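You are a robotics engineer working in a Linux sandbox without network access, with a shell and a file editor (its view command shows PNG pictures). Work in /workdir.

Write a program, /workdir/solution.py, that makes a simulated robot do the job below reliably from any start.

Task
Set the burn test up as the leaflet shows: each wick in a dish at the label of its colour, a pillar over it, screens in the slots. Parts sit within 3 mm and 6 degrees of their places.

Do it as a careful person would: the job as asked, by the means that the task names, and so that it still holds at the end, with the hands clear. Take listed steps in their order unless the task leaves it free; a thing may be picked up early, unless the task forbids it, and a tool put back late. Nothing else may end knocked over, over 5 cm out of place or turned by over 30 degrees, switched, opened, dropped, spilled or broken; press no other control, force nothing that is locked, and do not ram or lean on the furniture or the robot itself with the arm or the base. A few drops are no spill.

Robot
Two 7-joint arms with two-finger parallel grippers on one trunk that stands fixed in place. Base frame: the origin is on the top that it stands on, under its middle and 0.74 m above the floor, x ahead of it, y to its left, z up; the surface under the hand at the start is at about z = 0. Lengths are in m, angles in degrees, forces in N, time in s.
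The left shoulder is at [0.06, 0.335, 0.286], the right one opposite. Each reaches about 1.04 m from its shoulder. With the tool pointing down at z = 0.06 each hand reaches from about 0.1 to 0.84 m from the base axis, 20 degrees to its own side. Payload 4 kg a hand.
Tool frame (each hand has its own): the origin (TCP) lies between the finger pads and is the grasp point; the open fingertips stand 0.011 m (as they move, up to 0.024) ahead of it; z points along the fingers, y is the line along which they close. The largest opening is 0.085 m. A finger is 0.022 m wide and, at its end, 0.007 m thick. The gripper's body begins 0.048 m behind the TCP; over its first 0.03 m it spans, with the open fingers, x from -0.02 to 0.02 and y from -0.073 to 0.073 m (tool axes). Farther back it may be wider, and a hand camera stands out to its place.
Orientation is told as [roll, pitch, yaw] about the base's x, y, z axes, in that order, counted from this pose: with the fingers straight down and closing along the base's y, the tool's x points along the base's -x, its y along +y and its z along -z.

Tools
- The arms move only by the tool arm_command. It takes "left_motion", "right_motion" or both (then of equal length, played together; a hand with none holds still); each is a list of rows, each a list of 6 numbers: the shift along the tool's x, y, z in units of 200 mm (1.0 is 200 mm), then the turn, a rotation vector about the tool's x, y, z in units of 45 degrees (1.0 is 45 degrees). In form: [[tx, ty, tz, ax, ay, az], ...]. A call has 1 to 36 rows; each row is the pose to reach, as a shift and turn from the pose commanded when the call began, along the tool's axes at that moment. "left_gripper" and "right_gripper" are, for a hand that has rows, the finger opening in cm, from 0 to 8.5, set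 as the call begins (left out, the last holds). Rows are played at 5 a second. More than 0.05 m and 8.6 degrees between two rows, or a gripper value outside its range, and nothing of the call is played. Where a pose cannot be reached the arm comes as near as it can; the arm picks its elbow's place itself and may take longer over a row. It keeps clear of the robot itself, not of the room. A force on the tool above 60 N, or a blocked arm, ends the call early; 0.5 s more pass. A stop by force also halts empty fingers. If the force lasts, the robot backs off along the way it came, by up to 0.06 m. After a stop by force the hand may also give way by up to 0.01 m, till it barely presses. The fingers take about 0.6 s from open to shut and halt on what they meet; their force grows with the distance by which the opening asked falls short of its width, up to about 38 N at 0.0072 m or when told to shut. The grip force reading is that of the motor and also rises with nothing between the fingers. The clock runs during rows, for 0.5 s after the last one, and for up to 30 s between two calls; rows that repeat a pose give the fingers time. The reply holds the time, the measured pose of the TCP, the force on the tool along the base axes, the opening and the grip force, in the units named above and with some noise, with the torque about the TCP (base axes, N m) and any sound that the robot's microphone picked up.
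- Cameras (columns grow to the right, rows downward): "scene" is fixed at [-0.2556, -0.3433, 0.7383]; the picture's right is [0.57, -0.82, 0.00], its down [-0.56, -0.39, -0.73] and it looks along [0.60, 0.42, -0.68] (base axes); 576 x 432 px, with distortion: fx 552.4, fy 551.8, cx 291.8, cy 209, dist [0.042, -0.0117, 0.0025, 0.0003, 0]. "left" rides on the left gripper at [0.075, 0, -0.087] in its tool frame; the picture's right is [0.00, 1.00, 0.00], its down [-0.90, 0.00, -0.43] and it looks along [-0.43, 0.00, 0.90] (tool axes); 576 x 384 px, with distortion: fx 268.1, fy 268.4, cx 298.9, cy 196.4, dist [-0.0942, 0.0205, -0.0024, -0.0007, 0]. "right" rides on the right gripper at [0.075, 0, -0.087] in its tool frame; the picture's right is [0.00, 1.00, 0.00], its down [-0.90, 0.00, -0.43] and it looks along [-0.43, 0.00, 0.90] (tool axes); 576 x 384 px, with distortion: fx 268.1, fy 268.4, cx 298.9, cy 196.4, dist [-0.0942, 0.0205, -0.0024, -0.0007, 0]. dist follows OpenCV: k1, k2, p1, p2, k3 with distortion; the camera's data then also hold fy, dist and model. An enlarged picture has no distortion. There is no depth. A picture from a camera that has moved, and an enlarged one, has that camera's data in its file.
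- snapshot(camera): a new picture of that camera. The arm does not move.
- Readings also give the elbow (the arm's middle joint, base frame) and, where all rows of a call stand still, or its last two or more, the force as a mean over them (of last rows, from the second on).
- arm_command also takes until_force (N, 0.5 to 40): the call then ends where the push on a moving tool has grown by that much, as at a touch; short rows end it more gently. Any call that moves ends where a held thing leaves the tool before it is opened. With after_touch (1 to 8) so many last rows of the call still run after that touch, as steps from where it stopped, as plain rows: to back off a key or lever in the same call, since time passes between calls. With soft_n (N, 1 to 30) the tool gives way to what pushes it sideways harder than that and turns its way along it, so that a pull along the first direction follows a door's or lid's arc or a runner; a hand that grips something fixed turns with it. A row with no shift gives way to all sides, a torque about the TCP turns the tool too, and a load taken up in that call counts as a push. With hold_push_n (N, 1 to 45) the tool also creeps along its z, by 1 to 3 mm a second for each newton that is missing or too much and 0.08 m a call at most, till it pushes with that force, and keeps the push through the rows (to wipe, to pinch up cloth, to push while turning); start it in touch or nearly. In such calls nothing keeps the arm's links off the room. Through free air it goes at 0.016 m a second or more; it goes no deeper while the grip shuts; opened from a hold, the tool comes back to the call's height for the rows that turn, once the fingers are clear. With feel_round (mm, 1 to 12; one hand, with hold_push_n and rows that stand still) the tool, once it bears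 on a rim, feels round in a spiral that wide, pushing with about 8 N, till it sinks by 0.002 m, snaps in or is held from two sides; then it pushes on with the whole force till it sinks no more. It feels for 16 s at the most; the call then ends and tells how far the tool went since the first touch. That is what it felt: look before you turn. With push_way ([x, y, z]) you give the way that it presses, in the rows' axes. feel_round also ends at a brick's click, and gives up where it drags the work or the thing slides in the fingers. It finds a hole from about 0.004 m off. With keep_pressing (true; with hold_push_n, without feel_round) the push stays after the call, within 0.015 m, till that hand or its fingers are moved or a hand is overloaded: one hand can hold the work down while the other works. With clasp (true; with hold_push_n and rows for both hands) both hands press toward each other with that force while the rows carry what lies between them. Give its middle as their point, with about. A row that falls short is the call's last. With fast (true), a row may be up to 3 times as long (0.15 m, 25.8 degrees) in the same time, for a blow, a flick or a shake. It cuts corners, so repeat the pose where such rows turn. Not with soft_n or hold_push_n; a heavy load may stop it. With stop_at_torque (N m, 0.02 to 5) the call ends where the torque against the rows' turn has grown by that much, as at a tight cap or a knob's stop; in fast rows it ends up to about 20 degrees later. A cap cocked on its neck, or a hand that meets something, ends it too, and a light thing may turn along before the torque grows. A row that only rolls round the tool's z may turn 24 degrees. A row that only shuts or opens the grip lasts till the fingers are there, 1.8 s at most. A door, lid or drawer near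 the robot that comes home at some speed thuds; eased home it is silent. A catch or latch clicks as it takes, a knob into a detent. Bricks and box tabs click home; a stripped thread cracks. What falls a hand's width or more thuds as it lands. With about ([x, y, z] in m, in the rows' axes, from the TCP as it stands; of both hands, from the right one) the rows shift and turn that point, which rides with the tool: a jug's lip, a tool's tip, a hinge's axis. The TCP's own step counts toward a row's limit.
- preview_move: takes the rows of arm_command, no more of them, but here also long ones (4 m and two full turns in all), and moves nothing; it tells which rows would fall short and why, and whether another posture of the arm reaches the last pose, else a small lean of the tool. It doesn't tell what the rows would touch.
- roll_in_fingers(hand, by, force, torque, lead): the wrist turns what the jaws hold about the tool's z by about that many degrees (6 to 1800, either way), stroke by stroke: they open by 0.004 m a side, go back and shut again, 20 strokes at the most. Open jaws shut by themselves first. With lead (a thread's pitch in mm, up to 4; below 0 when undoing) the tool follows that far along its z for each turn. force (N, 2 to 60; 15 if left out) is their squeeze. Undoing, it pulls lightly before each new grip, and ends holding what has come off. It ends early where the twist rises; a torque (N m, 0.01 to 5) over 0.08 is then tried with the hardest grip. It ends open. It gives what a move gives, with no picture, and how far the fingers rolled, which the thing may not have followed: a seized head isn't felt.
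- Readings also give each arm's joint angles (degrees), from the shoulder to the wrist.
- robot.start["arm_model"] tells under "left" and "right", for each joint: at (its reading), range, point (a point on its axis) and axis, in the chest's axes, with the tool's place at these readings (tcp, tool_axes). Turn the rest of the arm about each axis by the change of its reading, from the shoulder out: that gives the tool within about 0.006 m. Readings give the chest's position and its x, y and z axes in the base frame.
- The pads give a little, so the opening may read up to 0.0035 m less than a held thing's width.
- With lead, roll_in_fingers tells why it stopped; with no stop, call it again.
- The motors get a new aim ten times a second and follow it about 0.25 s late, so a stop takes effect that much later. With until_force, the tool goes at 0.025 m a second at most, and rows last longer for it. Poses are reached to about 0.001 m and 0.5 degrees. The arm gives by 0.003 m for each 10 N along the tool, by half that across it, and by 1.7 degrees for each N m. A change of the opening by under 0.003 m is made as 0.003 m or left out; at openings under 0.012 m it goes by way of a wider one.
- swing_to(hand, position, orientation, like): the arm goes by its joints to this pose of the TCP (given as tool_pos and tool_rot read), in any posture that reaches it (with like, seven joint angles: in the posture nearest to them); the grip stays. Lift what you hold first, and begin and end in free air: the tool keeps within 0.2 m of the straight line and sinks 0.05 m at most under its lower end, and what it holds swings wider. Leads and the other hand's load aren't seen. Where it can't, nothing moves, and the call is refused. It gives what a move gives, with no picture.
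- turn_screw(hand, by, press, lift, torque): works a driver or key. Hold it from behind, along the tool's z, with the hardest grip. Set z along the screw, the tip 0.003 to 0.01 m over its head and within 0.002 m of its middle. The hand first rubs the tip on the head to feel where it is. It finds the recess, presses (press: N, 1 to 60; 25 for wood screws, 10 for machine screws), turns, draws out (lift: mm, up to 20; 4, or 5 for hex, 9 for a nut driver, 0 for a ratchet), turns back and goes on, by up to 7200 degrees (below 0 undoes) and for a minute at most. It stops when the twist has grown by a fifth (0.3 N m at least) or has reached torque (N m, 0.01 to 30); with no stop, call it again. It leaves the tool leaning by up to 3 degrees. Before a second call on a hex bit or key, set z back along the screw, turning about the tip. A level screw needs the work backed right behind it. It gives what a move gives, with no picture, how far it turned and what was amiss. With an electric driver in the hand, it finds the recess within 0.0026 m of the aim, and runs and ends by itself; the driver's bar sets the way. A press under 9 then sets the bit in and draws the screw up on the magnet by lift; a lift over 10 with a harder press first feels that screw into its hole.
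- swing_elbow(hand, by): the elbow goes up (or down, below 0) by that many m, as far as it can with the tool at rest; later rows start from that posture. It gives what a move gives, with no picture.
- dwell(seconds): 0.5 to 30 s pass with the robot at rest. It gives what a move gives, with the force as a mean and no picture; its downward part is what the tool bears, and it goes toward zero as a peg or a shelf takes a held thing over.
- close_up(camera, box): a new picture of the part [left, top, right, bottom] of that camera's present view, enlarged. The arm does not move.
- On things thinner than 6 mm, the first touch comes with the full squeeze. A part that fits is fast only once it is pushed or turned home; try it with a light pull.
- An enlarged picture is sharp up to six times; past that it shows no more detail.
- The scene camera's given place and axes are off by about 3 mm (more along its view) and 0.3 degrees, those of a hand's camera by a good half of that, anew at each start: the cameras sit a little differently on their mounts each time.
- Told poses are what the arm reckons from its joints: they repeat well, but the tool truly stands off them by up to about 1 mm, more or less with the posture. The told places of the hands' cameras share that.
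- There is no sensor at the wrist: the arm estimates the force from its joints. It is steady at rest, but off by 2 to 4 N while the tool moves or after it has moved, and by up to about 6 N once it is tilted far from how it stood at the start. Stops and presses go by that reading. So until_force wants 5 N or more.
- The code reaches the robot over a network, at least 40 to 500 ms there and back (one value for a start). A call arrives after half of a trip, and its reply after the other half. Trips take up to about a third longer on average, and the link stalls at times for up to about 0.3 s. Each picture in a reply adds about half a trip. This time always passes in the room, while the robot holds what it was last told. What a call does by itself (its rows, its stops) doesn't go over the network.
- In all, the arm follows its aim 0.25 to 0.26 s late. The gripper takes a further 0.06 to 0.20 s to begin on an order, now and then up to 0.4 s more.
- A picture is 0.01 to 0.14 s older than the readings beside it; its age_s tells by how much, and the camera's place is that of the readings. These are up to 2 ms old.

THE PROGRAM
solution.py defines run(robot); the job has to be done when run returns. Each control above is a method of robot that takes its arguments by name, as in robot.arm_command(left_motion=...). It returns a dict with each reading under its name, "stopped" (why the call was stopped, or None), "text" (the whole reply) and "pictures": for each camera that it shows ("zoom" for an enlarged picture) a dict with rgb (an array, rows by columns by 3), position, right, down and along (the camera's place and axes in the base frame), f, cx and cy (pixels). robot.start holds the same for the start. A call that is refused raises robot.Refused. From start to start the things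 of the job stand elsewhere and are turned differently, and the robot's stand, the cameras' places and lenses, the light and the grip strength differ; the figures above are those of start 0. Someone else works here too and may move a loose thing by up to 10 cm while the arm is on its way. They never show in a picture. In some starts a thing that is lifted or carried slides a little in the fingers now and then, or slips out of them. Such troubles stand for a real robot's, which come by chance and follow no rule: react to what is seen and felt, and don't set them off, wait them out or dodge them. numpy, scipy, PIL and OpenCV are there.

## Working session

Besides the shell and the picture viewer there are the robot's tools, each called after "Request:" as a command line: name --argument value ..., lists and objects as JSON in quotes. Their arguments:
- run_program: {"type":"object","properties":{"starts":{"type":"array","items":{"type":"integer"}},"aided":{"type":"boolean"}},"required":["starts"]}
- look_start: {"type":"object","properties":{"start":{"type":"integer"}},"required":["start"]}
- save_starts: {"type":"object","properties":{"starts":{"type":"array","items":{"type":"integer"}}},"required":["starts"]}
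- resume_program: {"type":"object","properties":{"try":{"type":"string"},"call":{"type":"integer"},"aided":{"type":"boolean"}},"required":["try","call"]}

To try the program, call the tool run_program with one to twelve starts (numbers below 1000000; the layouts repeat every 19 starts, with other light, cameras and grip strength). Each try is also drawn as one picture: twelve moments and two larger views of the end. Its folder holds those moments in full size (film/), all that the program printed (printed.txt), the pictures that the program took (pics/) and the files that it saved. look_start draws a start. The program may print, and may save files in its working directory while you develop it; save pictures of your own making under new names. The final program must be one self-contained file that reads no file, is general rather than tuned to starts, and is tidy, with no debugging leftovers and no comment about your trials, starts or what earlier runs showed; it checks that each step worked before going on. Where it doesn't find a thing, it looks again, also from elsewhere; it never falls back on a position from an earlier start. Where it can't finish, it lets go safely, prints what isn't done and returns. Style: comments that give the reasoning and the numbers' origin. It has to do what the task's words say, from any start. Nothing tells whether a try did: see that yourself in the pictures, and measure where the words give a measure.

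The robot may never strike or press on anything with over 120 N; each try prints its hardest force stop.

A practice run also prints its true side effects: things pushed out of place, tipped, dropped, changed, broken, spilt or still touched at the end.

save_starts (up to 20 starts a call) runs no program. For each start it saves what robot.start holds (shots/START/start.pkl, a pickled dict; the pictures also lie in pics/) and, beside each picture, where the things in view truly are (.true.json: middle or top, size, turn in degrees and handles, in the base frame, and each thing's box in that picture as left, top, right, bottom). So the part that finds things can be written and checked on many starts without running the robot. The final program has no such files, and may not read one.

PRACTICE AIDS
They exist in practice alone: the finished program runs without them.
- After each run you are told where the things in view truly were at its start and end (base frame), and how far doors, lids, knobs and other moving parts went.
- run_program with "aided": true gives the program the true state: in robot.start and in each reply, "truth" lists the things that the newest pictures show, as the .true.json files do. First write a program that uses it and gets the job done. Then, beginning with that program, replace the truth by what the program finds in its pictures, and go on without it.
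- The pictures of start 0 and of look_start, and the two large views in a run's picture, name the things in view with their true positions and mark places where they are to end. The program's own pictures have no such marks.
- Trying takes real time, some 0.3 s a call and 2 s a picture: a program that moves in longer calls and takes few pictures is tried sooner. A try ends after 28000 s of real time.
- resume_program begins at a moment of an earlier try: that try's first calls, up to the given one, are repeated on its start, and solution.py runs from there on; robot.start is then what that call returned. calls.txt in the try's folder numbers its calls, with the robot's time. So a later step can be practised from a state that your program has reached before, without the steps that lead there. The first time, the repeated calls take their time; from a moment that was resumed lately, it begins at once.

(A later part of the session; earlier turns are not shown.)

```bash
cd /workdir; cat src/a_head.py; cat src/f_plan.py
```

```text
"""Sets up the wick burn test: dishes, wicks, pillars and screens go onto the slab in that order.

The hand cameras survey the table, and every part is located by fitting its outline to the
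pictures. For each part a grasp is chosen that the arm can reach, clear of everything else, both
where the part lies and at its place; so lying and leaning parts are stood up on the way. The held
part and the slab are measured in one picture just before the part is set down by touch, and the
result is looked at from several sides. When a step fails, as when a part slips or has been moved,
the table is surveyed anew and the job goes on from what is found.

Lengths are in m and angles in degrees. A pose is a 4 x 4 matrix in the base frame. The frame of
a part has its origin in the middle of its foot and its z up its axis.
"""
import itertools
from dataclasses import dataclass

import cv2
import numpy as np
from scipy import ndimage
from scipy.spatial.distance import cdist
from scipy.spatial.transform import Rotation

MM = 1e-3
UP = np.array([0.0, 0.0, 1.0])
HANDS = ("left", "right")

# ---------------------------------------------------------------------------------------------
# The things of the job. Sizes were measured in enlarged pictures, depths by touch.
# ---------------------------------------------------------------------------------------------
# The slab's frame lies on the table under its middle: x along the row of recesses, labels at -y.
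SLAB_HALF = np.array([140, 55]) * MM
SLAB_TOP = 24 * MM
RECESS_X, RECESS_Y = np.array([-100, 0, 100]) * MM, 8 * MM
LABEL_Y, LABEL_HALF = -39 * MM, np.array([30, 11]) * MM
SLOT_X, SLOT_Y, SLOT_HALF = np.array([-50, 50]) * MM, 4 * MM, np.array([2.1, 40.6]) * MM
BOARD_TOP = 9 * MM

# Half the width (the radius of the round ones) and the height of each kind of part.
HALF = {"dish": 27 * MM, "wick": 10 * MM, "pillar": 19 * MM, "screen": 40 * MM}
HEIGHT = {"dish": 20 * MM, "wick": 68 * MM, "pillar": 52 * MM, "screen": 95 * MM}
# How high its foot stands when it is in its place: the recess is 9 mm deep, the seat for the
# wick's tab lies 4 mm and the dish's floor 7 mm over the dish's foot, and the slot is 15 mm deep.
SEATED = {"dish": 15 * MM, "wick": 19 * MM, "pillar": 22 * MM, "screen": 9 * MM}
DISH_BORE, STEM_R, SCREEN_HALF_THICK = 24 * MM, 1.35 * MM, 1.5 * MM
LYING_WICK_SLOPE = (HALF["wick"] - STEM_R) / HEIGHT["wick"]

# Colours as weights on the logarithms of R, G and B. They sum to zero, so exposure and shade cancel.
HUES = {"red": np.array([1.0, -1.0, 0.0]), "green": np.array([-0.7, 1.0, -0.3]),
        "blue": np.array([-0.8, -0.2, 1.0])}
YELLOW = np.array([-0.5, 1.5, -1.0])
WHITE = np.full(3, 1 / 3)
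# A soft lens washes the colour out of a thin stem sooner than its darkness, so both count.
STEM_HUES = {colour: hue - 0.35 * WHITE for colour, hue in HUES.items()}


@dataclass(eq=False)
class Part:
    kind: str
    pose: np.ndarray
    colour: str = ""

    @property
    def name(self):
        return f"{self.colour} {self.kind}".strip()

    @property
    def middle(self):
        return place(self.pose, UP * HEIGHT[self.kind] / 2)

    @property
    def fallen(self):
        """Whether it is a screen that leans too far to get a finger behind it."""
        return self.kind == "screen" and abs(self.pose[2, 1]) > np.sin(np.radians(20))


# ---------------------------------------------------------------------------------------------
# Geometry
# ---------------------------------------------------------------------------------------------
def unit(v):
    return v / np.maximum(np.linalg.norm(v, axis=-1, keepdims=True), 1e-12)


def pose_of(position=(0, 0, 0), turn=np.eye(3)):
    pose = np.eye(4)
    pose[:3, :3], pose[:3, 3] = turn, position
    return pose


def about(axis, degrees):
    """The rotation matrix for a turn about the x, y or z axis."""
    return Rotation.from_euler(axis, degrees, degrees=True).as_matrix()


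def with_axes(axes):
    """The rotation matrix that is nearest to three axes, which are told with rounding."""
    return Rotation.from_matrix(np.transpose(axes)).as_matrix()


def place(pose, points):
    return points @ pose[:3, :3].T + pose[:3, 3]


def inverse(pose):
    return pose_of(-pose[:3, :3].T @ pose[:3, 3], pose[:3, :3].T)


def shifted(pose, shift):
    return pose_of(pose[:3, 3] + shift, pose[:3, :3])


def twisted(pose, twist, pivot):
    """The pose turned by the rotation vector twist[3:] about pivot, then shifted by twist[:3]."""
    turn = Rotation.from_rotvec(twist[3:]).as_matrix()
    return pose_of(pivot + twist[:3] - turn @ pivot, turn) @ pose


def least_turn(a, b):
    """The smallest rotation that takes direction a to direction b."""
    return Rotation.align_vectors([b], [a])[0].as_matrix()


def angle_between(a, b):
    return np.degrees(np.arccos(np.clip(np.sum(unit(a) * unit(b), axis=-1), -1, 1)))


def tilt_of(pose):
    return angle_between(pose[:3, 2], UP)


def turn_between(a, b):
    """The angle between the orientations of two poses."""
    return np.degrees(Rotation.from_matrix(a[:3, :3].T @ b[:3, :3]).magnitude())


def gap_between(a, b):
    return np.linalg.norm(a - b, axis=-1)


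def corners_2d(half):
    return np.array([(-1, -1), (1, -1), (1, 1), (-1, 1)]) * half


def corners(low, high):
    return np.stack(np.meshgrid(*zip(low, high), indexing="ij"), -1).reshape(-1, 3)


# ---------------------------------------------------------------------------------------------
# The hand, as boxes in the tool frame (measured in pictures of the other hand)
# ---------------------------------------------------------------------------------------------
PAD_HALF = 11 * MM
TOOL_DOWN = np.diag([-1.0, 1.0, -1.0])  # the tool's axes at roll, pitch and yaw 0


def tip_of(gap):
    """How far the fingertips stand ahead of the TCP: they swing on a 57 mm link, which gives the
    stated 11 mm when open and 24 mm when shut."""
    return 24.2 * MM - 57 * MM * (1 - np.sqrt(1 - ((gap / 2 - 6 * MM) / (57 * MM)) ** 2))


def finger_boxes(shut, wide):
    """The room that pads, finger backs, knuckles and links take between two openings."""
    inner, outer, tip, back = shut / 2 / MM, wide / 2 / MM, tip_of(shut) / MM, tip_of(wide) / MM
    boxes = np.array([[[-11, inner, back - 38], [11, outer + 7, tip]],
                      [[-8, inner + 7, back - 44], [8, outer + 13, tip - 6]],
                      [[-14, inner, back - 58], [14, outer + 32, tip - 42]],
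                      [[-20, 0, -85], [20, 67, tip - 58]]]) * MM
    mirrored = boxes.copy()
    mirrored[:, :, 1] = -boxes[:, ::-1, 1]
    return np.concatenate([boxes, mirrored])


# Palm, body, cable box, camera and the vision module behind it.
BODY_BOXES = np.array([[[-20, -42, -100], [20, 42, -48]], [[-38, -38, -150], [38, 38, -95]],
                       [[-56, -14, -125], [-29, 14, -82]], [[30, -15, -135], [100, 15, -82]],
                       [[35, -47, -175], [82, 47, -135]]]) * MM


# ---------------------------------------------------------------------------------------------
# Planning how a part gets to its place
# ---------------------------------------------------------------------------------------------
@dataclass
class Grip:
    """Openings: to go round the part, to hold it, and the part's width. lowest is the height of the
    pads' lowest corner over the part's foot, for a standing and for a lying part."""
    wide: float
    shut: float
    width: float
    lowest: tuple

    @property
    def boxes(self):
        return hand_boxes(self.width, self.wide)


# 7 mm to each side leaves room for errors; 4 mm under the width squeezes with about 20 N. The pads
# stay 1.5 mm over the slab with a dish and 6 mm over the dish with a pillar. A wick or a screen is
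# held by its top 25 to 30 mm; a lying wick nearer to its tab, where the stem is clear of the ground.
GRIPS = {"dish": Grip(68 * MM, 50 * MM, 54 * MM, (10.5 * MM, 10.5 * MM)),
         "wick": Grip(18 * MM, 0, 2.7 * MM, (44 * MM, 23 * MM)),
         "pillar": Grip(52 * MM, 34 * MM, 38 * MM, (26 * MM, 19 * MM)),
         "screen": Grip(18 * MM, 0, 3 * MM, (65 * MM, 65 * MM))}
# A fallen screen is taken by its long edges, a little below its middle: its top stays free.
EDGE_GRIP = Grip(OPEN, 70 * MM, 80 * MM, (25 * MM, 25 * MM))
HOVER = 50 * MM  # this far back along the tool, the camera has the part in the middle of its picture
WITHDRAWN = 120 * MM  # this far back, a level hand rises clear of one that has taken over its screen
SWING_HEIGHTS = (0.16, 0.22, 0.28, 0.34)  # the lowest clears all parts, the highest the leaflet too
# The height of what a part's foot has to pass on its way in: the slab, the dish's rim, the wick's tip.
ENTRY = {"dish": SLAB_TOP, "wick": SEATED["dish"] + HEIGHT["dish"], "pillar": SEATED["wick"] + HEIGHT["wick"]}
FLOOR = 1 * MM  # kept under the fingertips
# Kept round each box of the hand (pads, finger backs, knuckles, links, twice; the body) and the arm.
BOX_MARGINS, LINK_MARGIN = np.array([0.5, 0.5, 2, 3] * 2 + [6] * len(BODY_BOXES)) * MM, 12 * MM
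BOX_GRID = np.array(list(itertools.product((0, 0.5, 1), repeat=3)))
TIPS = [0, 1, 4, 5]


def grip_of(part):
    return EDGE_GRIP if part.fallen else GRIPS[part.kind]


def lies(pose):
    """Whether a part lies flat. A wick that has toppled in its dish leans on the rim at 70 degrees."""
    return tilt_of(pose) > 80


def backed(tool, distance=HOVER):
    return shifted(tool, -distance * tool[:3, 2])


def raised(tool, height):
    return shifted(tool, UP * max(height - tool[2, 3], 0))


def spun(part):
    """The poses that look the same, as the part is round or, a screen, alike on both sides and at
    both ends. Those of a round part begin with one that has its y level."""
    if part.kind == "screen":
        end_for_end = [part.pose @ pose_of(UP * HEIGHT["screen"], about("x", 180))] if part.fallen else []
        return [pose @ pose_of(turn=about("z", spin)) for pose in [part.pose, *end_for_end] for spin in (0, 180)]
    first = np.degrees(np.arctan2(part.pose[2, 1], part.pose[2, 0]))
    return [part.pose @ pose_of(turn=about("z", spin)) for spin in first + np.arange(0, 360, 15)]


def corner_first(target, depth, inset=4 * MM, lean=12):
    """A screen that leans in its plane, with its corner on the camera's side that deep in the slot
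    and that far from where it ends up. At 12 degrees the other corner is 17 mm higher."""
    corner = np.array([-HALF["screen"], 0, 0])
    shift = [inset, 0, SLAB_TOP - SEATED["screen"] - depth]
    return target @ pose_of(corner + shift, about("y", -lean)) @ pose_of(-corner)


def poised(kind, target):
    """A part 5 mm over the first thing that it has to pass on its way to the target."""
    if kind == "screen":
        return corner_first(target, -5 * MM)
    return shifted(target, (ENTRY[kind] + 5 * MM - SEATED[kind]) * UP)


def hand_boxes(shut, wide):
    return np.concatenate([finger_boxes(shut, wide), BODY_BOXES])


def box_points(boxes):
    return boxes[:, :1] + BOX_GRID * np.diff(boxes, axis=1)


def box_distances(boxes, points):
    outside = np.maximum(np.maximum(boxes[:, :1] - points, points - boxes[:, 1:]), 0)
    return np.linalg.norm(outside, axis=2)


def grasp_of(room, part, pose, lean):
    """The tool's pose in the frame of the part, spun to that pose, or None.
    The fingers close along the part's y, or level across a fallen screen. The tool leans by lean
    about that line, and the part's axis runs through the end of the pads."""
    grip, up = grip_of(part), pose[2, :3]
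    tip, turn = tip_of(grip.width), TOOL_DOWN @ about("y", -lean)
    if part.fallen:
        turn = about("z", 90) @ turn
        turn = least_turn(turn[:, 1], turn[:, 1] - (turn[:, 1] @ up) * up) @ turn
    # Leaning by over 60 degrees, or with one finger above the other, the hand would be in the table.
    rise = up - (up @ turn[:, 1]) * turn[:, 1]
    if angle_between(turn[:, 2], -up) > 60 or np.linalg.norm(rise) < 0.9:
        return None
    square_end = grip.lowest[int(lies(pose))] + PAD_HALF * (abs(turn[2, 0]) + abs(turn[2, 2]))
    grasp = pose_of(square_end * UP - (tip - PAD_HALF) * turn[:, 2], turn)
    lines = np.arange(0, HEIGHT[part.kind], 0.5 * MM)[None, :, None] * UP
    if part.fallen:
        lines = lines + np.array([-1, 1])[:, None, None] * [HALF["screen"], 0, 0]
        grasp = shifted(grasp, -up * HALF["screen"] * abs(up[0]))  # down to its lower edge
    # Where the ground is in the way, the tool rises in the plane of the pads.
    pads = box_points(grip.boxes[TIPS])
    grasp = shifted(grasp, rise / (rise @ rise) * max(FLOOR - room.clearance(place(pose @ grasp, pads)).min(), 0))
    # A grip on under 6 mm of the part's length would be a hinge. What is seen up to 1.5 mm beyond
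    # fingertips on the ground is still in reach. But pads that get less than 2.5 mm past the middle
    # of a stem or an edge only hold it if their ends lie along it.
    across, _, ahead = np.moveaxis(place(inverse(grasp), lines), -1, 0)
    held = (np.abs(across) < PAD_HALF) & (ahead < tip + 1.5 * MM) & (ahead > tip - 38 * MM)
    firm = held.sum(axis=1).min() * 0.5 * MM >= 6 * MM and (abs(lean) == 90 or tip - ahead[held].min() > 2.5 * MM)
    return grasp if firm else None


def lean_cost(lean):
    return (lean / 60) ** 2 + abs(lean) / 120


@dataclass
class Plan:
    """source and target are the part's poses, spun so that the same grasp fits both."""
    arm: Arm
    part: Part
    goal: Part
    lean: float
    source: np.ndarray
    target: np.ndarray
    grasp: np.ndarray
    cost: float
    carry: list = None
    onward: "Plan" = None  # of the other hand, if it takes the part over at the target

    @property
    def grip(self):
        return grip_of(self.part)


class Space:
    """The room with all that stands in it, as one arm has to mind it. other holds the spheres of the other arm."""

    def __init__(self, room, arm, other, parts):
        self.room, self.arm, self.parts = room, arm, parts
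        self.things = np.vstack([POST, other, *map(spheres_of, parts)])
        self.near_hand = np.vstack([self.things, arm.column()])

    def spare(self, tool, joints, boxes):
        """The least clearance of hand and arm beyond their margins."""
        to_room = self.room.clearance(place(tool, box_points(boxes))).min(axis=1) - BOX_MARGINS
        # Fingertips are meant to come close to the ground.
        to_room[TIPS] = np.where(to_room[TIPS] > 0, 1, to_room[TIPS])
        local = place(inverse(tool), self.near_hand[:, :3])
        near = gap_between(local, -0.08 * UP) < 0.16 + self.near_hand[:, 3]
        to_things = (box_distances(boxes, local[near]) - self.near_hand[near, 3]).min(axis=1, initial=1) - BOX_MARGINS
        links = self.arm.links(joints)[:, :3]
        to_links = min(self.room.clearance(links).min(), least_gap(links, self.things))
        return min(to_room.min(), to_things.min(), to_links - LINK_R - LINK_MARGIN)

    def load_spare(self, kind, pose):
        """The least clearance of a carried part."""
        points = place(pose, HULLS[kind])
        return min(self.room.clearance(points).min(), least_gap(points, self.near_hand))

    def cost(self, tool, boxes):
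        """How awkward a pose is: a tight fit weighs most, then joints near their ends, then lean."""
        joints = self.arm.posture(tool)
        spare = -1 if joints is None else self.spare(tool, joints, boxes)
        if spare < 0:
            return np.inf
        strain = np.sum(((2 * joints - JOINT_LOW - JOINT_HIGH) / (JOINT_HIGH - JOINT_LOW)) ** 6)
        return (4 * max(1 - spare / (12 * MM), 0) ** 2 + strain + (abs(joints[2]) + 0.2 * abs(joints[6])) / 180
                + lean_cost(angle_between(tool[:3, 2], -UP)))

    def trace(self, joints, goals, boxes):
        """The joints after rows through these poses, or None if there is no free way to their end."""
        if joints is None:
            return None
        for pose in split(self.arm.forward(joints)[0], goals, 0.015, 8):
            joints = self.arm.toward(joints, pose)
            if not self.arm.allows(joints) or self.spare(pose, joints, boxes) < 0:
                return None
        return joints

    def carry(self, plan, height):
        """Poses that lift the part to that height and take it, level, over its target, or None.
        They follow an even turn of all joints, which keeps them inside their ranges."""
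        def levelled(tool):
            return shifted(tool, UP * (height - place(tool @ inverse(plan.grasp), HULLS[plan.part.kind])[:, 2].min()))

        ends = [self.arm.posture(levelled(pose @ plan.grasp)) for pose in (plan.source, plan.target)]
        if any(joints is None for joints in ends):
            return None
        count = int(np.abs(ends[1] - ends[0]).max() / 4) + 2
        poses = [levelled(self.arm.forward(joints)[0]) for joints in np.linspace(*ends, count)]
        # 16 mm allows for a part that has slid down or turned a little in the fingers.
        way = split(poses[0] @ inverse(plan.grasp), poses @ inverse(plan.grasp), 10 * MM, 6)
        free = all(self.load_spare(plan.part.kind, pose) > 16 * MM for pose in reversed(way))
        return poses if free else None

    def route(self, goal):
        """How the open hand gets to a pose: it rises to start, swings to end with the joints like,
        and comes down. Returns these three for the lowest way that is free, or None."""
        arm, boxes, shares = self.arm, hand_boxes(OPEN, OPEN), np.linspace(0, 1, 21)[1:]
        for first, second in sorted(itertools.product(SWING_HEIGHTS, repeat=2), key=sum):
            start, end = raised(arm.aim, first), raised(goal, second)
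            like, risen = arm.posture(end), arm.joints
            if like is None or self.trace(like, [goal], boxes) is None:
                continue
            for pose in split(arm.tool, [start], 0.03, 10):
                risen = arm.toward(risen, pose)
            # A swing turns all joints evenly, but only roughly so: midway it gets 15 mm more room.
            if all(self.spare(arm.forward(joints)[0], joints, boxes) > 60 * MM * share * (1 - share)
                   for share, joints in zip(shares, risen + shares[:, None] * (like - risen))):
                return start, end, like
        return None

    def rehearse(self, plan):
        """Whether the whole move is free; it takes the lowest way, as what slips then falls least."""
        kind, pick, put = plan.part.kind, plan.source @ plan.grasp, plan.target @ plan.grasp
        boxes, opened = plan.grip.boxes, hand_boxes(plan.grip.wide, OPEN)
        first = self.arm.posture(raised(backed(pick), SWING_HEIGHTS[0]))
        holding = self.trace(self.trace(first, [backed(pick)], opened), [pick], boxes)
        for height in np.array([45, 60, 80, 105, 130, 160, 200]) * MM if holding is not None else []:
            plan.carry = self.carry(plan, height)
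            if plan.carry:
                way = [*plan.carry, poised(kind, plan.target) @ plan.grasp, put, backed(put)]
                let_go = self.trace(holding, way, boxes)
                if self.trace(let_go, [raised(backed(put), SWING_HEIGHTS[0])], opened) is not None:
                    return self.route(backed(pick)) is not None
        return False


def best_plan(spaces, parts, goals):
    """The least awkward way to take one of the parts to a goal of its colour, or None.
    spaces(part) gives each arm's Space without that part."""
    def least_cost(option):
        part, lean = option
        at_goal = min(lean_cost(abs(lean) - tilt_of(goal.pose)) for goal in goals)
        return lean_cost(abs(lean) - tilt_of(part.pose)) + at_goal

    def cheapest(options):
        return sorted(options, key=lambda option: option[0])[:3]

    best, best_cost = None, np.inf
    for part, lean in sorted(itertools.product(parts, range(-170, 181, 10)), key=least_cost):
        # Joints and clearances always add 0.3 or more to what the lean costs.
        if least_cost((part, lean)) + 0.3 >= best_cost:
            break
        # Leaning the other way, the shut fingers would hide a thin part's foot from the camera.
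        if lean < 0 and part.kind in ("wick", "screen") and not (part.fallen or lies(goals[0].pose)):
            continue
        boxes = grip_of(part).boxes
        for space in spaces(part):
            grasps = [(source, grasp_of(space.room, part, source, lean)) for source in spun(part)]
            picks = cheapest((space.cost(source @ grasp, boxes), source, grasp)
                             for source, grasp in grasps if grasp is not None)
            if not picks or picks[0][0] + 0.3 >= best_cost:
                continue
            puts = cheapest((space.cost(target @ picks[0][2], boxes), goal, target)
                            for goal in goals if goal.colour == part.colour for target in spun(goal))
            for (pick_cost, source, grasp), (put_cost, goal, target) in itertools.product(picks, puts):
                plan = Plan(space.arm, part, goal, lean, source, target, grasp, pick_cost + put_cost)
                if plan.cost < best_cost and space.rehearse(plan):
                    best, best_cost = plan, plan.cost
    return best


def free_spots(space):
    """Up to five points with the most free ground round them."""
    heights = space.room.heights
    cells = cell_point(*np.indices(PLAN_SHAPE), heights)
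    taken = (heights > BOARD_TOP) | (space.room.clearance(cells + 5 * MM * UP) < 0)
    taken[cell_of(space.near_hand[space.near_hand[:, 2] < 0.15])] = True
    flat = ~grown(heights != ndimage.maximum_filter(heights, 3), 50 * MM)
    # Both arms reach well to between 0.25 and 0.5 m from the robot's middle.
    handy = flat & (cells[..., 0] > 0.15) & (np.abs(np.linalg.norm(cells[..., :2], axis=-1) - 0.38) < 0.13)
    free = ndimage.distance_transform_edt(~taken) * CELL * handy
    for _ in range(5):
        spot = cells[np.unravel_index(np.argmax(free), PLAN_SHAPE)]
        if free.max() < 50 * MM:
            return
        free[gap_between(cells, spot) < 0.12] = 0
        yield spot


def stations(space, part):
    """For each free spot, the poses in which a round part could be put by there, upright or lying."""
    slope = LYING_WICK_SLOPE if part.kind == "wick" else 0
    axes = [UP, *unit(about("z", np.arange(0, 360, 45))[:, :, 0] - slope * UP)]
    for spot in free_spots(space):
        poses = [pose_of(spot, least_turn(UP, axis)) for axis in axes]
        poses = [shifted(pose, UP * (spot[2] - place(pose, HULLS[part.kind])[:, 2].min())) for pose in poses]
        yield [space.room.rested(Part(part.kind, pose, part.colour)) for pose in poses]


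def just_over(station):
    """The goal for a station: 1 mm higher, so that fingers which reach down to the ground at the
    source have room there too. The last bit is felt."""
    return Part(station.kind, shifted(station.pose, MM * UP), station.colour)


def roundabout_plan(spaces, part, goals):
    """A first move to a station from which the part can go to a goal, at once or else by way of a
    second station; or None."""
    if not best_plan(spaces, [part], [part]):
        return None  # it can't even be lifted
    around = spaces(part)
    spots = list(stations(around[0], part))
    handy = []
    for _ in range(2):
        for choices in spots:
            onward = [best_plan(lambda _: around, [station], goals) for station in choices if station not in handy]
            for second in sorted(filter(None, onward), key=lambda plan: plan.cost):
                first = best_plan(spaces, [part], [just_over(second.part)])
                if first:
                    return first
                handy.append(second.part)
        if not handy:
            break
        goals = [just_over(station) for station in handy]
    return None


def relay_plan(spaces, part, goals):
    """Held upright by its edges, a fallen screen has the hand level, and there is no room for that
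    at the slab. So one hand holds it up over free ground and the other takes it over by its faces."""
    around = spaces(part)
    for height, spot, (giver, taker) in itertools.product((0.06, 0.13), free_spots(around[0]), (around, around[::-1])):
        choices = [Part(part.kind, pose_of(spot + height * UP, about("z", heading))) for heading in range(0, 180, 30)]
        first = best_plan(lambda _: [giver], [part], choices)
        second = first and best_plan(lambda _: [taker], [first.goal], goals)
        if second:
            holding = first.target @ first.grasp
            beside = Space(taker.room, taker.arm, giver.arm.spheres(holding), taker.parts)
            withdraws = giver.cost(backed(holding, WITHDRAWN), EDGE_GRIP.boxes) < np.inf
            if withdraws and beside.route(second.source @ second.grasp):
                first.onward = second
                return first
    return None


def aside_plan(spaces, part):
    """A move to any station, or None."""
    plans = (best_plan(spaces, [part], list(map(just_over, choices))) for choices in stations(spaces(part)[0], part))
    return next(filter(None, plans), None)


def next_plan(spaces, parts, goals):
    """A lying part needs more room at its place, so it goes before its neighbours if it can."""
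    relays = (relay_plan(spaces, part, goals) for part in parts if part.fallen)
    plan = next(filter(None, relays), None)
    for lying in (True, False):
        group = [part for part in parts if lies(part.pose) == lying and not part.fallen]
        detours = (roundabout_plan(spaces, part, goals) for part in group if part.kind != "screen")
        plan = plan or best_plan(spaces, group, goals) or next(filter(None, detours), None)
    return plan
```

```bash
cd /workdir; grep -n "PLAN\|PRINT\|SURVEY\|strays" runs/027_start58/log.txt | cut -c1-330 | head -40; echo; grep -n "PLAN\|PRINT\|SURVEY\|strays\|GATHER" runs/027_start57/log.txt | cut -c1-400 | head -14
```

```text
14: 110.4 SURVEY [('dish', [214.0, 436.0, 19.0], 21), ('dish', [420.0, 408.0, 19.0], 0), ('dish', [353.0, 460.0, 19.0], 0), ('red wick', [243.0, 553.0, 42.0], 0), ('green wick', [290.0, 510.0, 43.0], 0), ('blue wick', [508.0, 455.0, 6.0], 98), ('pillar', [106.0, -14.0, 26.0], 0), ('pillar', [316.0, -46.0, 35.0], 0), ('pillar', [
15: 110.4 PLAN dish left lean 0 tilt 0 cost 0.3 [420.2 408.2  19. ] -> [427.8 215.   25. ] 
43: 152.7 PLAN dish left lean 10 tilt 0 cost 0.5 [352.6 459.8  19. ] -> [328.  221.4  25. ] 
69: 193.5 PLAN dish right lean -30 tilt 21 cost 1.3 [213.6 435.9  19.1] -> [228.2 227.9  25. ] 
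81: 213.0 PRINT Trouble: the fingers missed the dish
96: 293.8 SURVEY [('dish', [155.0, 501.0, 10.0], 0), ('red wick', [242.0, 553.0, 43.0], 0), ('green wick', [290.0, 510.0, 43.0], 0), ('blue wick', [502.0, 460.0, 29.0], 96), ('pillar', [105.0, -14.0, 26.0], 0), ('pillar', [316.0, -46.0, 35.0], 0), ('pillar', [182.0, -109.0, 19.0], 91), ('screen', [447.0, -48.0, 56.0], 2), ('scre
97: 293.8 PLAN dish left lean 20 tilt 0 cost 1.3 [154.9 501.3  10. ] -> [228.2 227.9  25. ] 
128: 342.2 PLAN green wick left lean 10 tilt 0 cost 0.4 [290.  510.4  43. ] -> [328.  221.4  53. ] 
154: 415.4 PLAN red wick left lean 20 tilt 0 cost 0.8 [242.5 552.6  43.1] -> [228.2 227.9  53. ] 
183: 492.3 PRINT Trouble: there is no free way to move a wick
201: 608.5 SURVEY [('blue wick', [508.0, 455.0, 6.0], 97), ('pillar', [106.0, -15.0, 26.0], 0), ('pillar', [316.0, -46.0, 35.0], 0), ('pillar', [182.0, -109.0, 19.0], 92), ('screen', [446.0, -48.0, 55.0], 2), ('screen', [382.0, -47.0, 56.0], 2)]
202: 608.5 PLAN blue wick left lean -80 tilt 97 cost 0.9 [507.8 454.7   6.3] -> [170.  513.7   7. ] STATION
221: 647.1 PLAN blue wick left lean 60 tilt 97 cost 3.4 [170.5 513.    6.2] -> [427.8 215.   53. ] 
250: 703.0 PLAN pillar left lean 60 tilt 92 cost 4.3 [ 181.8 -109.2   18.9] -> [228.2 227.9  48. ] 
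279: 764.3 PLAN pillar left lean 0 tilt 0 cost 0.1 [316.2 -46.2  35. ] -> [427.8 215.   48. ] 
305: 815.1 PLAN pillar left lean 20 tilt 0 cost 1.2 [105.6 -14.8  26. ] -> [328.  221.4  48. ] 
331: 871.1 PLAN screen right lean 0 tilt 2 cost 0.3 [446.5 -47.7  55.2] -> [277.8 220.6  56.5] 
361: 919.5 PLAN screen right lean 0 tilt 2 cost 0.4 [381.7 -46.9  55.6] -> [377.6 214.2  56.5] 
373: 942.9 PRINT Trouble: the right arm was stopped: stopped in row 5 (right hand): the held thing left the tool; the commanded pose is now the measured one
386: 997.7 SURVEY [('screen', [383.0, -36.0, 56.0], 0)]
387: 997.7 PLAN screen right lean 0 tilt 0 cost 0.3 [382.9 -35.7  56. ] -> [377.6 214.2  56.5] 
430:1074.5 PRINT The burn test is set up.

10:  78.1   strays dish [([230.0, 322.0, 18.0], 17)]
11:  78.1 GATHER [('dish', [457.0, 315.0, 20.0], 0), ('dish', [230.0, 322.0, 18.0], 17), ('green wick', [283.0, 426.0, 42.0], 0), ('red wick', [258.0, 494.0, 34.0], 0), ('blue wick', [378.0, 495.0, 9.0], 93), ('pillar', [167.0, -122.0, 26.0], 0), ('pillar', [318.0, -145.0, 35.0], 0), ('pillar', [179.0, -195.0, 20.0], 88), ('screen', [384.0, -144.0, 55.0], 2), ('screen', [449.0, -144.0, 56.0], 2)]
15: 115.7 SURVEY [('dish', [457.0, 315.0, 20.0], 0), ('dish', [230.0, 322.0, 18.0], 17), ('green wick', [283.0, 426.0, 42.0], 0), ('red wick', [258.0, 494.0, 34.0], 0), ('blue wick', [378.0, 495.0, 9.0], 93), ('pillar', [167.0, -122.0, 26.0], 0), ('pillar', [318.0, -145.0, 35.0], 0), ('pillar', [180.0, -195.0, 19.0], 92), ('screen', [384.0, -144.0, 55.0], 2), ('screen', [449.0, -144.0, 56.0], 2)]
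16: 115.7 PLAN dish left lean 0 tilt 0 cost 0.2 [457.4 315.3  19.5] -> [426.4 157.1  25. ] 
44: 159.4 PLAN dish right lean 10 tilt 17 cost 0.3 [229.8 321.8  18. ] -> [226.7 167.6  25. ] 
71: 200.3 PRINT Trouble: a dish is not in sight
74: 238.1 GATHER [('dish', [357.0, 323.0, 19.0], 0), ('green wick', [282.0, 426.0, 43.0], 0), ('red wick', [258.0, 495.0, 34.0], 0), ('blue wick', [377.0, 495.0, 9.0], 94), ('pillar', [167.0, -122.0, 26.0], 0), ('pillar', [318.0, -145.0, 35.0], 0), ('pillar', [179.0, -195.0, 20.0], 88), ('screen', [384.0, -144.0, 55.0], 2), ('screen', [450.0, -144.0, 55.0], 2)]
86: 286.3 SURVEY [('dish', [357.0, 323.0, 19.0], 0), ('green wick', [282.0, 426.0, 43.0], 0), ('red wick', [258.0, 495.0, 34.0], 0), ('blue wick', [377.0, 495.0, 9.0], 94), ('pillar', [167.0, -122.0, 26.0], 0), ('pillar', [318.0, -145.0, 35.0], 0), ('pillar', [180.0, -195.0, 19.0], 92), ('screen', [384.0, -144.0, 55.0], 2), ('screen', [450.0, -144.0, 55.0], 2)]
87: 286.3 PLAN dish right lean -10 tilt 0 cost 0.3 [357.2 323.3  19. ] -> [326.5 162.4  25. ] 
114: 324.2 PLAN blue wick left lean 60 tilt 94 cost 3.1 [377.2 494.8   8.6] -> [226.7 167.6  53. ] 
143: 386.9 PLAN green wick left lean 10 tilt 0 cost 0.6 [282.2 426.5  42.7] -> [326.5 162.4  53. ] 
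169: 430.6 PLAN red wick left lean 10 tilt 0 cost 0.5 [257.6 495.   34. ] -> [426.4 157.1  53. ] 
195: 475.2 PLAN pillar left lean 130 tilt 92 cost 4.1 [ 179.8 -194.9   18.7] -> [300.  358.   28.8] STATION
210: 532.7 PLAN pillar right lean 60 tilt 90 cost 3.8 [297.8 357.7  28. ] -> [326.5 162.4  48. ] 
```

```bash
cd /workdir; sed -n 42,130p src/g_job.py; cat src/d_room.py; cat src/e_arm.py
```

```text
        self.seats, self.filled, self.loose = [], set(), []
        self.misses = []  # where a part was looked or reached for in vain
        self.surveys = self.moves = 0

    # What is known
    def on_slab(self, seat, slab=None):
        return Part(seat.kind, (self.slabs["left"] if slab is None else slab) @ seat.pose, seat.colour)

    def open_seats(self, kind=None):
        return [seat for seat in self.seats if seat not in self.filled and kind in (None, seat.kind)]

    def space(self, arm, without=None, other_at=None):
        """The room for an arm, with the other hand at that pose or else parked."""
        parts = [part for part in self.loose if part is not without] + [self.on_slab(seat) for seat in self.filled]
        other = self.other(arm)
        return Space(self.room, arm, other.spheres(other.park if other_at is None else other_at), parts)

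    def spaces(self, without):
        return [self.space(arm, without) for arm in self.arms]

    def other(self, arm):
        return self.arms[arm is self.arms[0]]

    def travel(self, arm, goal):
        """Takes an open hand to a pose."""
        route = self.space(arm, other_at=self.other(arm).tool).route(goal)
        if not route:
            raise Trouble(f"the {arm.hand} arm finds no free way")
        start, end, like = route
        if start[2, 3] > arm.aim[2, 3]:
            arm.move([start])
        arm.swing(end, like)
        if end[2, 3] > goal[2, 3]:
            arm.move([goal])

    def make_way_for(self, arm):
        other = self.other(arm)
        if not other.parked:
            self.travel(other, other.park)

    # Looking
    def sweep(self, arm):
        """Wide pictures of the arm's half of the table; each new survey looks from other sides."""
        heading, views = (0, 40, -40)[self.surveys % 3], []
        poses = [upright_tool((x, y, SURVEY_HEIGHT), heading) for x, y in SWEEPS[arm.hand]]
        arm.follow([raised(arm.aim, SURVEY_HEIGHT)], **{f"{arm.hand}_gripper": 100 * OPEN})
        arm.swing(poses[0], arm.posture(poses[0]))
        for pose in poses:
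            arm.follow([pose])
            views.append(arm.look())
        arm.follow([arm.park])
        return views

    def circle(self, arm, point):
        """Takes the hand to three sides of a point, above all parts. Yields a wide picture from each."""
        for heading in (80, 0, -80):
            pose = upright_tool((*point[:2], SWING_HEIGHTS[0]), heading)
            if self.space(arm).route(pose):
                self.make_way_for(arm)
                self.travel(arm, pose)
                yield arm.look()

    def survey(self):
        """Finds the slab and the loose parts, and looks whether the others are still in their places."""
        views = [view for arm in sorted(self.arms, key=lambda arm: arm.parked) for view in self.sweep(arm)]
        self.surveys += 1
        self.locate_slab(views)
        self.gather(views)
        for seat in self.open_seats():
            for part in [part for part in self.loose if sits(part, self.on_slab(seat))]:
                self.loose.remove(part)
                self.filled.add(seat)
                if seat.kind == "pillar":  # only the dish and the wick that it hides can hold it there
                    self.filled.update(other for other in self.seats if other.pose[0, 3] == seat.pose[0, 3])
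        if self.exposed() and not self.inspect(self.exposed()):
            self.gather(views)
        for part in list(self.loose):
            if may_be_reversed(part) and lies(part.pose):
                self.tell_ends(part)

    def locate_slab(self, views):
        """Finds the slab, reads its labels, and calibrates each hand's camera on it."""
        found = find_slab(views)
        if not found:
            raise Trouble("the slab is not in sight")
        slab, labels = found
        if not self.seats:
            self.room, self.outline = Room(views, slab, map(Arm.column, self.arms)), slab_outline(labels)
            self.seats = [Part(kind, pose_of((x, RECESS_Y, SEATED[kind])), colour if kind == "wick" else "")


# ---------------------------------------------------------------------------------------------
# What the arms have to keep off
# ---------------------------------------------------------------------------------------------
BOARD_HALF, RACK_HALF, RACK_TOP = np.array([120, 80]) * MM, np.array([47, 11]) * MM, 27 * MM
WOOD = np.array([0.24, 0.19])  # log R/G and log G/B of the boards, against the table
# The leaflet is a wedge whose face leans back by 0.53 of its height. A wall may be right behind it.
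LEAFLET_HALF, LEAFLET_TOP, LEAFLET_DEPTH, LEAFLET_LEAN = 0.21, 0.265, 0.19, 0.53
FAR_LIMIT, LEFT_LIMIT, RIGHT_LIMIT = 0.6, 0.7, -0.43  # the survey shows no more of the table than this
LINK_R = 50 * MM


def as_spheres(points, radius):
    """Rows of [x, y, z, radius]."""
    return np.pad(points.reshape(-1, 3), ((0, 0), (0, 1)), constant_values=radius)


def least_gap(points, spheres):
    return (cdist(points, spheres[:, :3]) - spheres[:, 3]).min()


def chain(points, radius, pitch):
    """Spheres along the lines that join the points."""
    runs = [np.linspace(a, b, int(gap_between(a, b) / pitch) + 2) for a, b in itertools.pairwise(np.array(points))]
    return as_spheres(np.vstack(runs), radius)


# The robot's middle post (foot, bracket, pole), as the hand cameras show it.
POST = np.vstack([chain([(0, 0, 0), (0, 0, 0.04)], 0.055, 0.02),
                  chain([(-0.1, 0, 0.097), (0.06, 0, 0.097)], 0.035, 0.02),
                  chain([(0, 0, 0.11), (-0.155, 0, 0.75)], 0.025, 0.025)])


def hull(kind):
    """Points all over a part, closer to one another than a finger is wide."""
    half, top = HALF[kind], HEIGHT[kind]
    if kind == "screen":
        return np.vstack([line((-half, 0, z), (half, 0, z), 16) for z in np.linspace(0, top, 8)])[:, :3]
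    if kind == "wick":
        return np.vstack([ring(half, 0, 12)[:, :3], np.linspace(0, top, 15)[:, None] * UP])
    return np.vstack([ring(half, z, 24) for z in np.linspace(0, top, 4)])[:, :3]


HULLS = {kind: hull(kind) for kind in HALF}


def spheres_of(part):
    return as_spheres(place(part.pose, HULLS[part.kind]), STEM_R)


def footprint(pose, half):
    """The cells of the plan under a rectangle."""
    cells = place(inverse(pose), cell_point(*np.indices(PLAN_SHAPE), 0))
    return np.all(np.abs(cells[..., :2]) < half, axis=-1)


def grown(mask, distance):
    """A mask widened by a distance; a negative one narrows it."""
    if distance < 0:
        return ~grown(~mask, -distance)
    return cv2.distanceTransform((~mask).astype(np.uint8), cv2.DIST_L2, 5) * CELL <= distance


class Room:
    """The heights of boards, slab and cloths over the table, the leaflet and the walls."""

    def __init__(self, views, slab, columns):
        self.robot = np.vstack([POST, *columns])
        colours = [balanced(view) for view in views]
        plan = plan_of(views, colours, 0)
        # The leaflet's foot is a long straight step from grey to white; its frame has y toward the robot.
        white = np.clip(plan.mean(axis=2) / 0.25, 0, 1)
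        step = np.clip(np.roll(white, -3, axis=0) - np.roll(white, 3, axis=0), 0, 0.6) / 0.6
        feet = bars(step, 0, np.array([LEAFLET_HALF, CELL]), 1, range(60, 121))
        self.leaflet = feet[0] if feet else pose_of((FAR_LIMIT, 0, 0), about("z", 90))
        wood = gap_between(-np.diff(plan_of(views, colours, BOARD_TOP), axis=2), WOOD) < 0.13
        self.boards = np.zeros(PLAN_SHAPE, bool)
        for board in bars(wood, 0, BOARD_HALF, 2, range(0, 180, 3), 0.14):
            self.boards |= footprint(board, BOARD_HALF + CELL)
        # Cloth is what else is coloured and, unlike any part, over 70 mm wide; its corners go with it.
        coloured = (np.ptp(plan, axis=2) > 0.2) & ~self.boards & ~footprint(slab, SLAB_HALF + 10 * MM)
        for distance in np.array([-4, 4 + 12, -12]) * MM:  # drops the stems of wicks, then closes gaps
            coloured = grown(coloured, distance)
        self.cloth = coloured & grown(grown(coloured, -35 * MM), 90 * MM)
        self.racks = np.zeros(PLAN_SHAPE, bool)
        self.furnish(slab, [])

    def furnish(self, slab, loose):
        """Updates the heights with the slab's place and with what the loose parts tell."""
        for part in loose:
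            if part.kind == "pillar":
                self.cloth &= ~footprint(pose_of(part.middle), 45 * MM)
            if part.kind == "screen" and tilt_of(part.pose) < 6:
                self.racks |= footprint(part.pose, RACK_HALF)
        # One picture tells no heights of cloth: it is taken for a heap up to 0.13 m high.
        heap = np.minimum(ndimage.distance_transform_edt(self.cloth) * CELL * 1.2, 0.13)
        self.heights = np.max([heap, self.boards * BOARD_TOP, self.racks * RACK_TOP,
                               footprint(slab, SLAB_HALF + CELL) * SLAB_TOP], axis=0)

    def clearance(self, points):
        """How far points are from all of that; below zero they are inside."""
        along, ahead, height = np.moveaxis(place(inverse(self.leaflet), points), -1, 0)
        return np.min([height - self.heights[cell_of(points)], ahead + LEAFLET_DEPTH, points[..., 1] - RIGHT_LIMIT,
                       np.max([(ahead + LEAFLET_LEAN * height) / np.hypot(1, LEAFLET_LEAN),
                               np.abs(along) - LEAFLET_HALF, height - LEAFLET_TOP], axis=0)], axis=0)

    def vacant(self, points):
        """Whether a part can be at these points: not on the leaflet, which has pictures of parts, nor
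        in the robot's stand, nor beyond the survey."""
        along, ahead, _ = np.moveaxis(place(inverse(self.leaflet), points), -1, 0)
        off_robot = np.all([gap_between(points, sphere[:3]) > sphere[3] - 5 * MM for sphere in self.robot], axis=0)
        return ((ahead > 0) | (np.abs(along) > LEAFLET_HALF + 20 * MM)) & off_robot & (points[..., 1] < LEFT_LIMIT)

    def bare(self):
        """The cells without print or folds of cloth, whose lines look like stems."""
        return self.vacant(cell_point(*np.indices(PLAN_SHAPE), 0)) & ~grown(self.cloth, -8 * MM)

    def rested(self, part):
        """The part set square on the ground, if it is as near to that as the survey's error."""
        pose = part.pose
        if tilt_of(pose) < 3 and part.kind != "screen":
            pose = posed(part.kind, part.middle, UP).pose
        if part.fallen and abs(pose[2, 1]) > np.cos(np.radians(6)):
            turn = least_turn(pose[:3, 1] * np.sign(pose[2, 1]), UP)
            pose = twisted(pose, np.append(np.zeros(3), Rotation.from_matrix(turn).as_rotvec()), part.middle)
        points = place(pose, HULLS[part.kind])
        under = self.heights[cell_of(points)]
        # The points of a stem or a screen lie in its middle; a lying wick rests on its tab as well.
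        gap = points[:, 2].min() - under.min() - SCREEN_HALF_THICK * part.fallen
        gap -= STEM_R / 2 * (part.kind == "wick" and tilt_of(pose) > 3)
        # Over uneven ground it may be propped up, but it can't be under the lowest of it.
        near = -4 * MM < gap < (4 * MM if np.ptp(under) == 0 else 0)
        return Part(part.kind, shifted(pose, -gap * UP) if near else pose, part.colour)


# ---------------------------------------------------------------------------------------------
# An arm: a model of its joints, and the calls that move it
# ---------------------------------------------------------------------------------------------
# Joint angles within which rows are followed without the elbow swinging out: well inside the
# stated ranges, and 12 degrees or more from the straight wrist.
JOINT_LOW, JOINT_HIGH = np.array([-165, -115, -120, 22, -140, 10, -142]), np.array([165, 115, 120, 143, 140, 110, 142])
SWIVELS = (0, 15, -15, 30, -30, 45, -45, 60, -60)
PARKS = {"left": (0.33, 0.52, 0.36), "right": (0.36, -0.30, 0.36)}  # where one hand waits while the other works
OPEN = 85 * MM
WIDE_BOX = [110, 0, 488, 252]  # all of a hand camera's view that lies ahead of the fingers


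class Trouble(Exception):
    """A step did not work. The job looks at the table again and goes on from what it finds."""


def split(start, goals, step, turn):
    """Poses from start through the goals, at most that step and turn apart."""
    poses = []
    for a, b in itertools.pairwise([start, *goals]):
        twist = np.append(b[:3, 3] - a[:3, 3], Rotation.from_matrix(b[:3, :3] @ a[:3, :3].T).as_rotvec())
        count = int(max(np.linalg.norm(twist[:3]) / step, turn_between(a, b) / turn)) + 1
        poses += [twisted(a, twist * (i + 1) / count, a[:3, 3]) for i in range(count)]
    return poses


def upright_tool(position, heading=0):
    """The fingers straight down, and the camera on the side of that heading."""
    return pose_of(position, about("z", heading + 180) @ TOOL_DOWN)


class Arm:
    def __init__(self, robot, hand):
        self.robot, self.hand = robot, hand
        start, model = robot.start, robot.start["arm_model"][hand]
        chest = pose_of(start["chest position"], np.transpose(start["chest axes"]))
        self.model_at, self.model_points = np.array(model["at"]), place(chest, np.array(model["point"]))
        self.model_axes = unit(np.array(model["axis"]) @ chest[:3, :3].T)
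        self.model_tool = chest @ pose_of(model["tcp"], with_axes(model["tool_axes"]))
        self.read(start)
        self.aim, self.park = self.tool, upright_tool(PARKS[hand])
        self.lens = start["pictures"][hand]
        self.eye, self.mount = inverse(self.tool) @ camera_of(self.lens), np.eye(4)

    def read(self, reply):
        turn = Rotation.from_euler("xyz", reply[f"{self.hand}_tool_rot"], degrees=True).as_matrix()
        self.tool = pose_of(reply[f"{self.hand}_tool_pos"], turn @ TOOL_DOWN)
        self.joints, self.gap = np.array(reply[f"{self.hand}_joint angles"]), reply[f"{self.hand}_finger_gap"]

    # The model
    def forward(self, joints):
        """The tool's pose, and a point and the direction of each joint's axis."""
        moved, points, axes = np.eye(4), [], []
        for point, axis, angle in zip(self.model_points, self.model_axes, np.radians(joints - self.model_at)):
            points.append(place(moved, point))
            axes.append(moved[:3, :3] @ axis)
            turn = cv2.Rodrigues(axis * angle)[0]
            moved = moved @ pose_of(point - turn @ point, turn)
        return moved @ self.model_tool, np.array(points), np.array(axes)

    def toward(self, joints, pose):
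        """The joints after a short way to a pose. Like the robot, it moves them least."""
        for _ in range(2):
            tool, points, axes = self.forward(joints)
            slopes = np.hstack([np.cross(axes, tool[:3, 3] - points), axes])
            miss = np.append(pose[:3, 3] - tool[:3, 3], cv2.Rodrigues(pose[:3, :3] @ tool[:3, :3].T)[0])
            joints = joints + np.degrees(slopes @ np.linalg.solve(slopes.T @ slopes + 1e-6 * np.eye(6), miss))
        return joints

    def posture(self, pose):
        """The joints for a pose, or None. The elbow stands over the line from shoulder to wrist,
        or is swung about it by as little as brings all joints into their ranges."""
        shoulder, elbow, wrist = self.model_points[[1, 3, 5]]
        upper, fore = gap_between(shoulder, elbow), gap_between(elbow, wrist)
        reach = pose[:3, 3] - gap_between(wrist, self.model_tool[:3, 3]) * pose[:3, 2] - shoulder
        bend = np.arccos(np.clip((reach @ reach - upper ** 2 - fore ** 2) / (2 * upper * fore), -1, 1))
        at_shoulder = np.arctan2(fore * np.sin(bend), upper + fore * np.cos(bend))
        pitch = np.arctan2(np.hypot(*reach[:2]), reach[2]) - at_shoulder
        swung = Rotation.from_rotvec(np.outer(SWIVELS, unit(reach)), degrees=True)
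        upper_arm = swung * Rotation.from_euler("ZY", [np.arctan2(reach[1], reach[0]), pitch])
        hand = (upper_arm * Rotation.from_euler("y", bend)).inv() * Rotation.from_matrix(pose[:3, :3] * [-1, -1, 1])
        # Of the two ways to turn the shoulder, take the one with the upper arm less rolled.
        first = upper_arm.as_euler("ZYZ", degrees=True)
        first = np.where(np.abs(first[:, 2:]) > 90, first * [1, -1, 1] + [180, 0, 180], first)
        angles = np.column_stack([first, np.full(len(first), np.degrees(bend)), hand.as_euler("ZYZ", degrees=True)])
        # The two arms are mirror images, so their rolling joints count opposite ways.
        side = -self.model_axes[0, 2]
        for joints in (angles * [-side, 1, side, 1, side, 1, side] + 180) % 360 - 180:
            if self.allows(joints, 5):
                return self.toward(joints, pose)
        return None

    @staticmethod
    def allows(joints, margin=0):
        return np.all((joints > JOINT_LOW + margin) & (joints < JOINT_HIGH - margin))

    def links(self, joints):
        """Spheres over the upper arm, the forearm and the wrist."""
        return chain(self.forward(joints)[1][[1, 3, 5, 6]], LINK_R, 0.04)

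    def column(self):
        return chain([self.model_points[0] * [1, 1, 0], self.model_points[1]], LINK_R + 5 * MM, 0.03)

    def spheres(self, tool):
        """What the other arm has to keep off while this one's tool is at that pose."""
        joints = self.joints if tool is self.tool else self.posture(tool)
        hand = as_spheres(place(tool, box_points(hand_boxes(OPEN, OPEN))), 10 * MM)
        return np.vstack([self.column(), self.links(joints), hand])

    @property
    def parked(self):
        return gap_between(self.tool[:3, 3], self.park[:3, 3]) < 0.01

    # The robot
    def follow(self, goals, step=0.035, turn=7.0, **options):
        """Moves the tool through poses in straight lines. Returns why it was stopped, or None."""
        poses, stopped = split(self.aim, goals, step, turn), None
        while poses and not stopped:
            batch, poses = poses[:36], poses[36:]
            rows = [np.append(way[:3, 3] / 0.2, Rotation.from_matrix(way[:3, :3]).as_rotvec(degrees=True) / 45).tolist()
                    for way in inverse(self.aim) @ batch]
            reply = self.robot.arm_command(**{f"{self.hand}_motion": rows}, **options)
            self.read(reply)
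            # Rows count from the pose last commanded, unless the arm did not get there.
            stopped, self.aim = reply["stopped"], batch[-1]
            # A touch of 14 N, the hardest that is asked for, bends the arm by about half of this.
            off = gap_between(self.tool[:3, 3], self.aim[:3, 3]) > 8 * MM or turn_between(self.tool, self.aim) > 4
            if off and not stopped:
                stopped = "it fell short"
            if stopped:
                self.aim = self.tool
        return stopped

    def move(self, goals, **options):
        stopped = self.follow(goals, **options)
        if stopped:
            raise Trouble(f"the {self.hand} arm was stopped: {stopped}")

    def grip(self, opening):
        """Sets the fingers. They need up to 0.4 s to begin and 0.6 s to move; rows last 0.2 s."""
        self.follow([self.aim] * 4, **{f"{self.hand}_gripper": 100 * opening})

    def swing(self, pose, like):
        turn = Rotation.from_matrix(pose[:3, :3] @ TOOL_DOWN).as_euler("xyz", degrees=True)
        reply = self.robot.swing_to(hand=self.hand, position=pose[:3, 3].tolist(), orientation=turn.tolist(),
                                    like=like.tolist())
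        self.read(reply)
        self.aim = self.tool if reply["stopped"] else pose
        if reply["stopped"]:
            raise Trouble(f"the {self.hand} arm was stopped: {reply['stopped']}")

    def look(self, points=None):
        """An enlarged picture that holds these points, or the wide one."""
        box = WIDE_BOX
        if points is not None:
            local = place(inverse(self.tool @ self.eye), points)
            pixels = self.lens["f"] * local[:, :2] / np.maximum(local[:, 2:], 0.02) + [self.lens["cx"], self.lens["cy"]]
            size = np.array(self.lens["rgb"].shape[1::-1])
            # Enlarging by over six adds nothing.
            half = size / 2 * np.clip(np.max((np.ptp(pixels, axis=0) + 16) / size), 1 / 6, 0.8)
            middle = np.clip((pixels.min(axis=0) + pixels.max(axis=0)) / 2, half, size - half)
            box = np.rint([*(middle - half), *(middle + half)]).astype(int).tolist()
        picture = self.robot.close_up(camera=self.hand, box=box)["pictures"]["zoom"]
        return View(picture, self.hand, camera_of(picture) @ inverse(self.eye), self.gap, self.mount)
```

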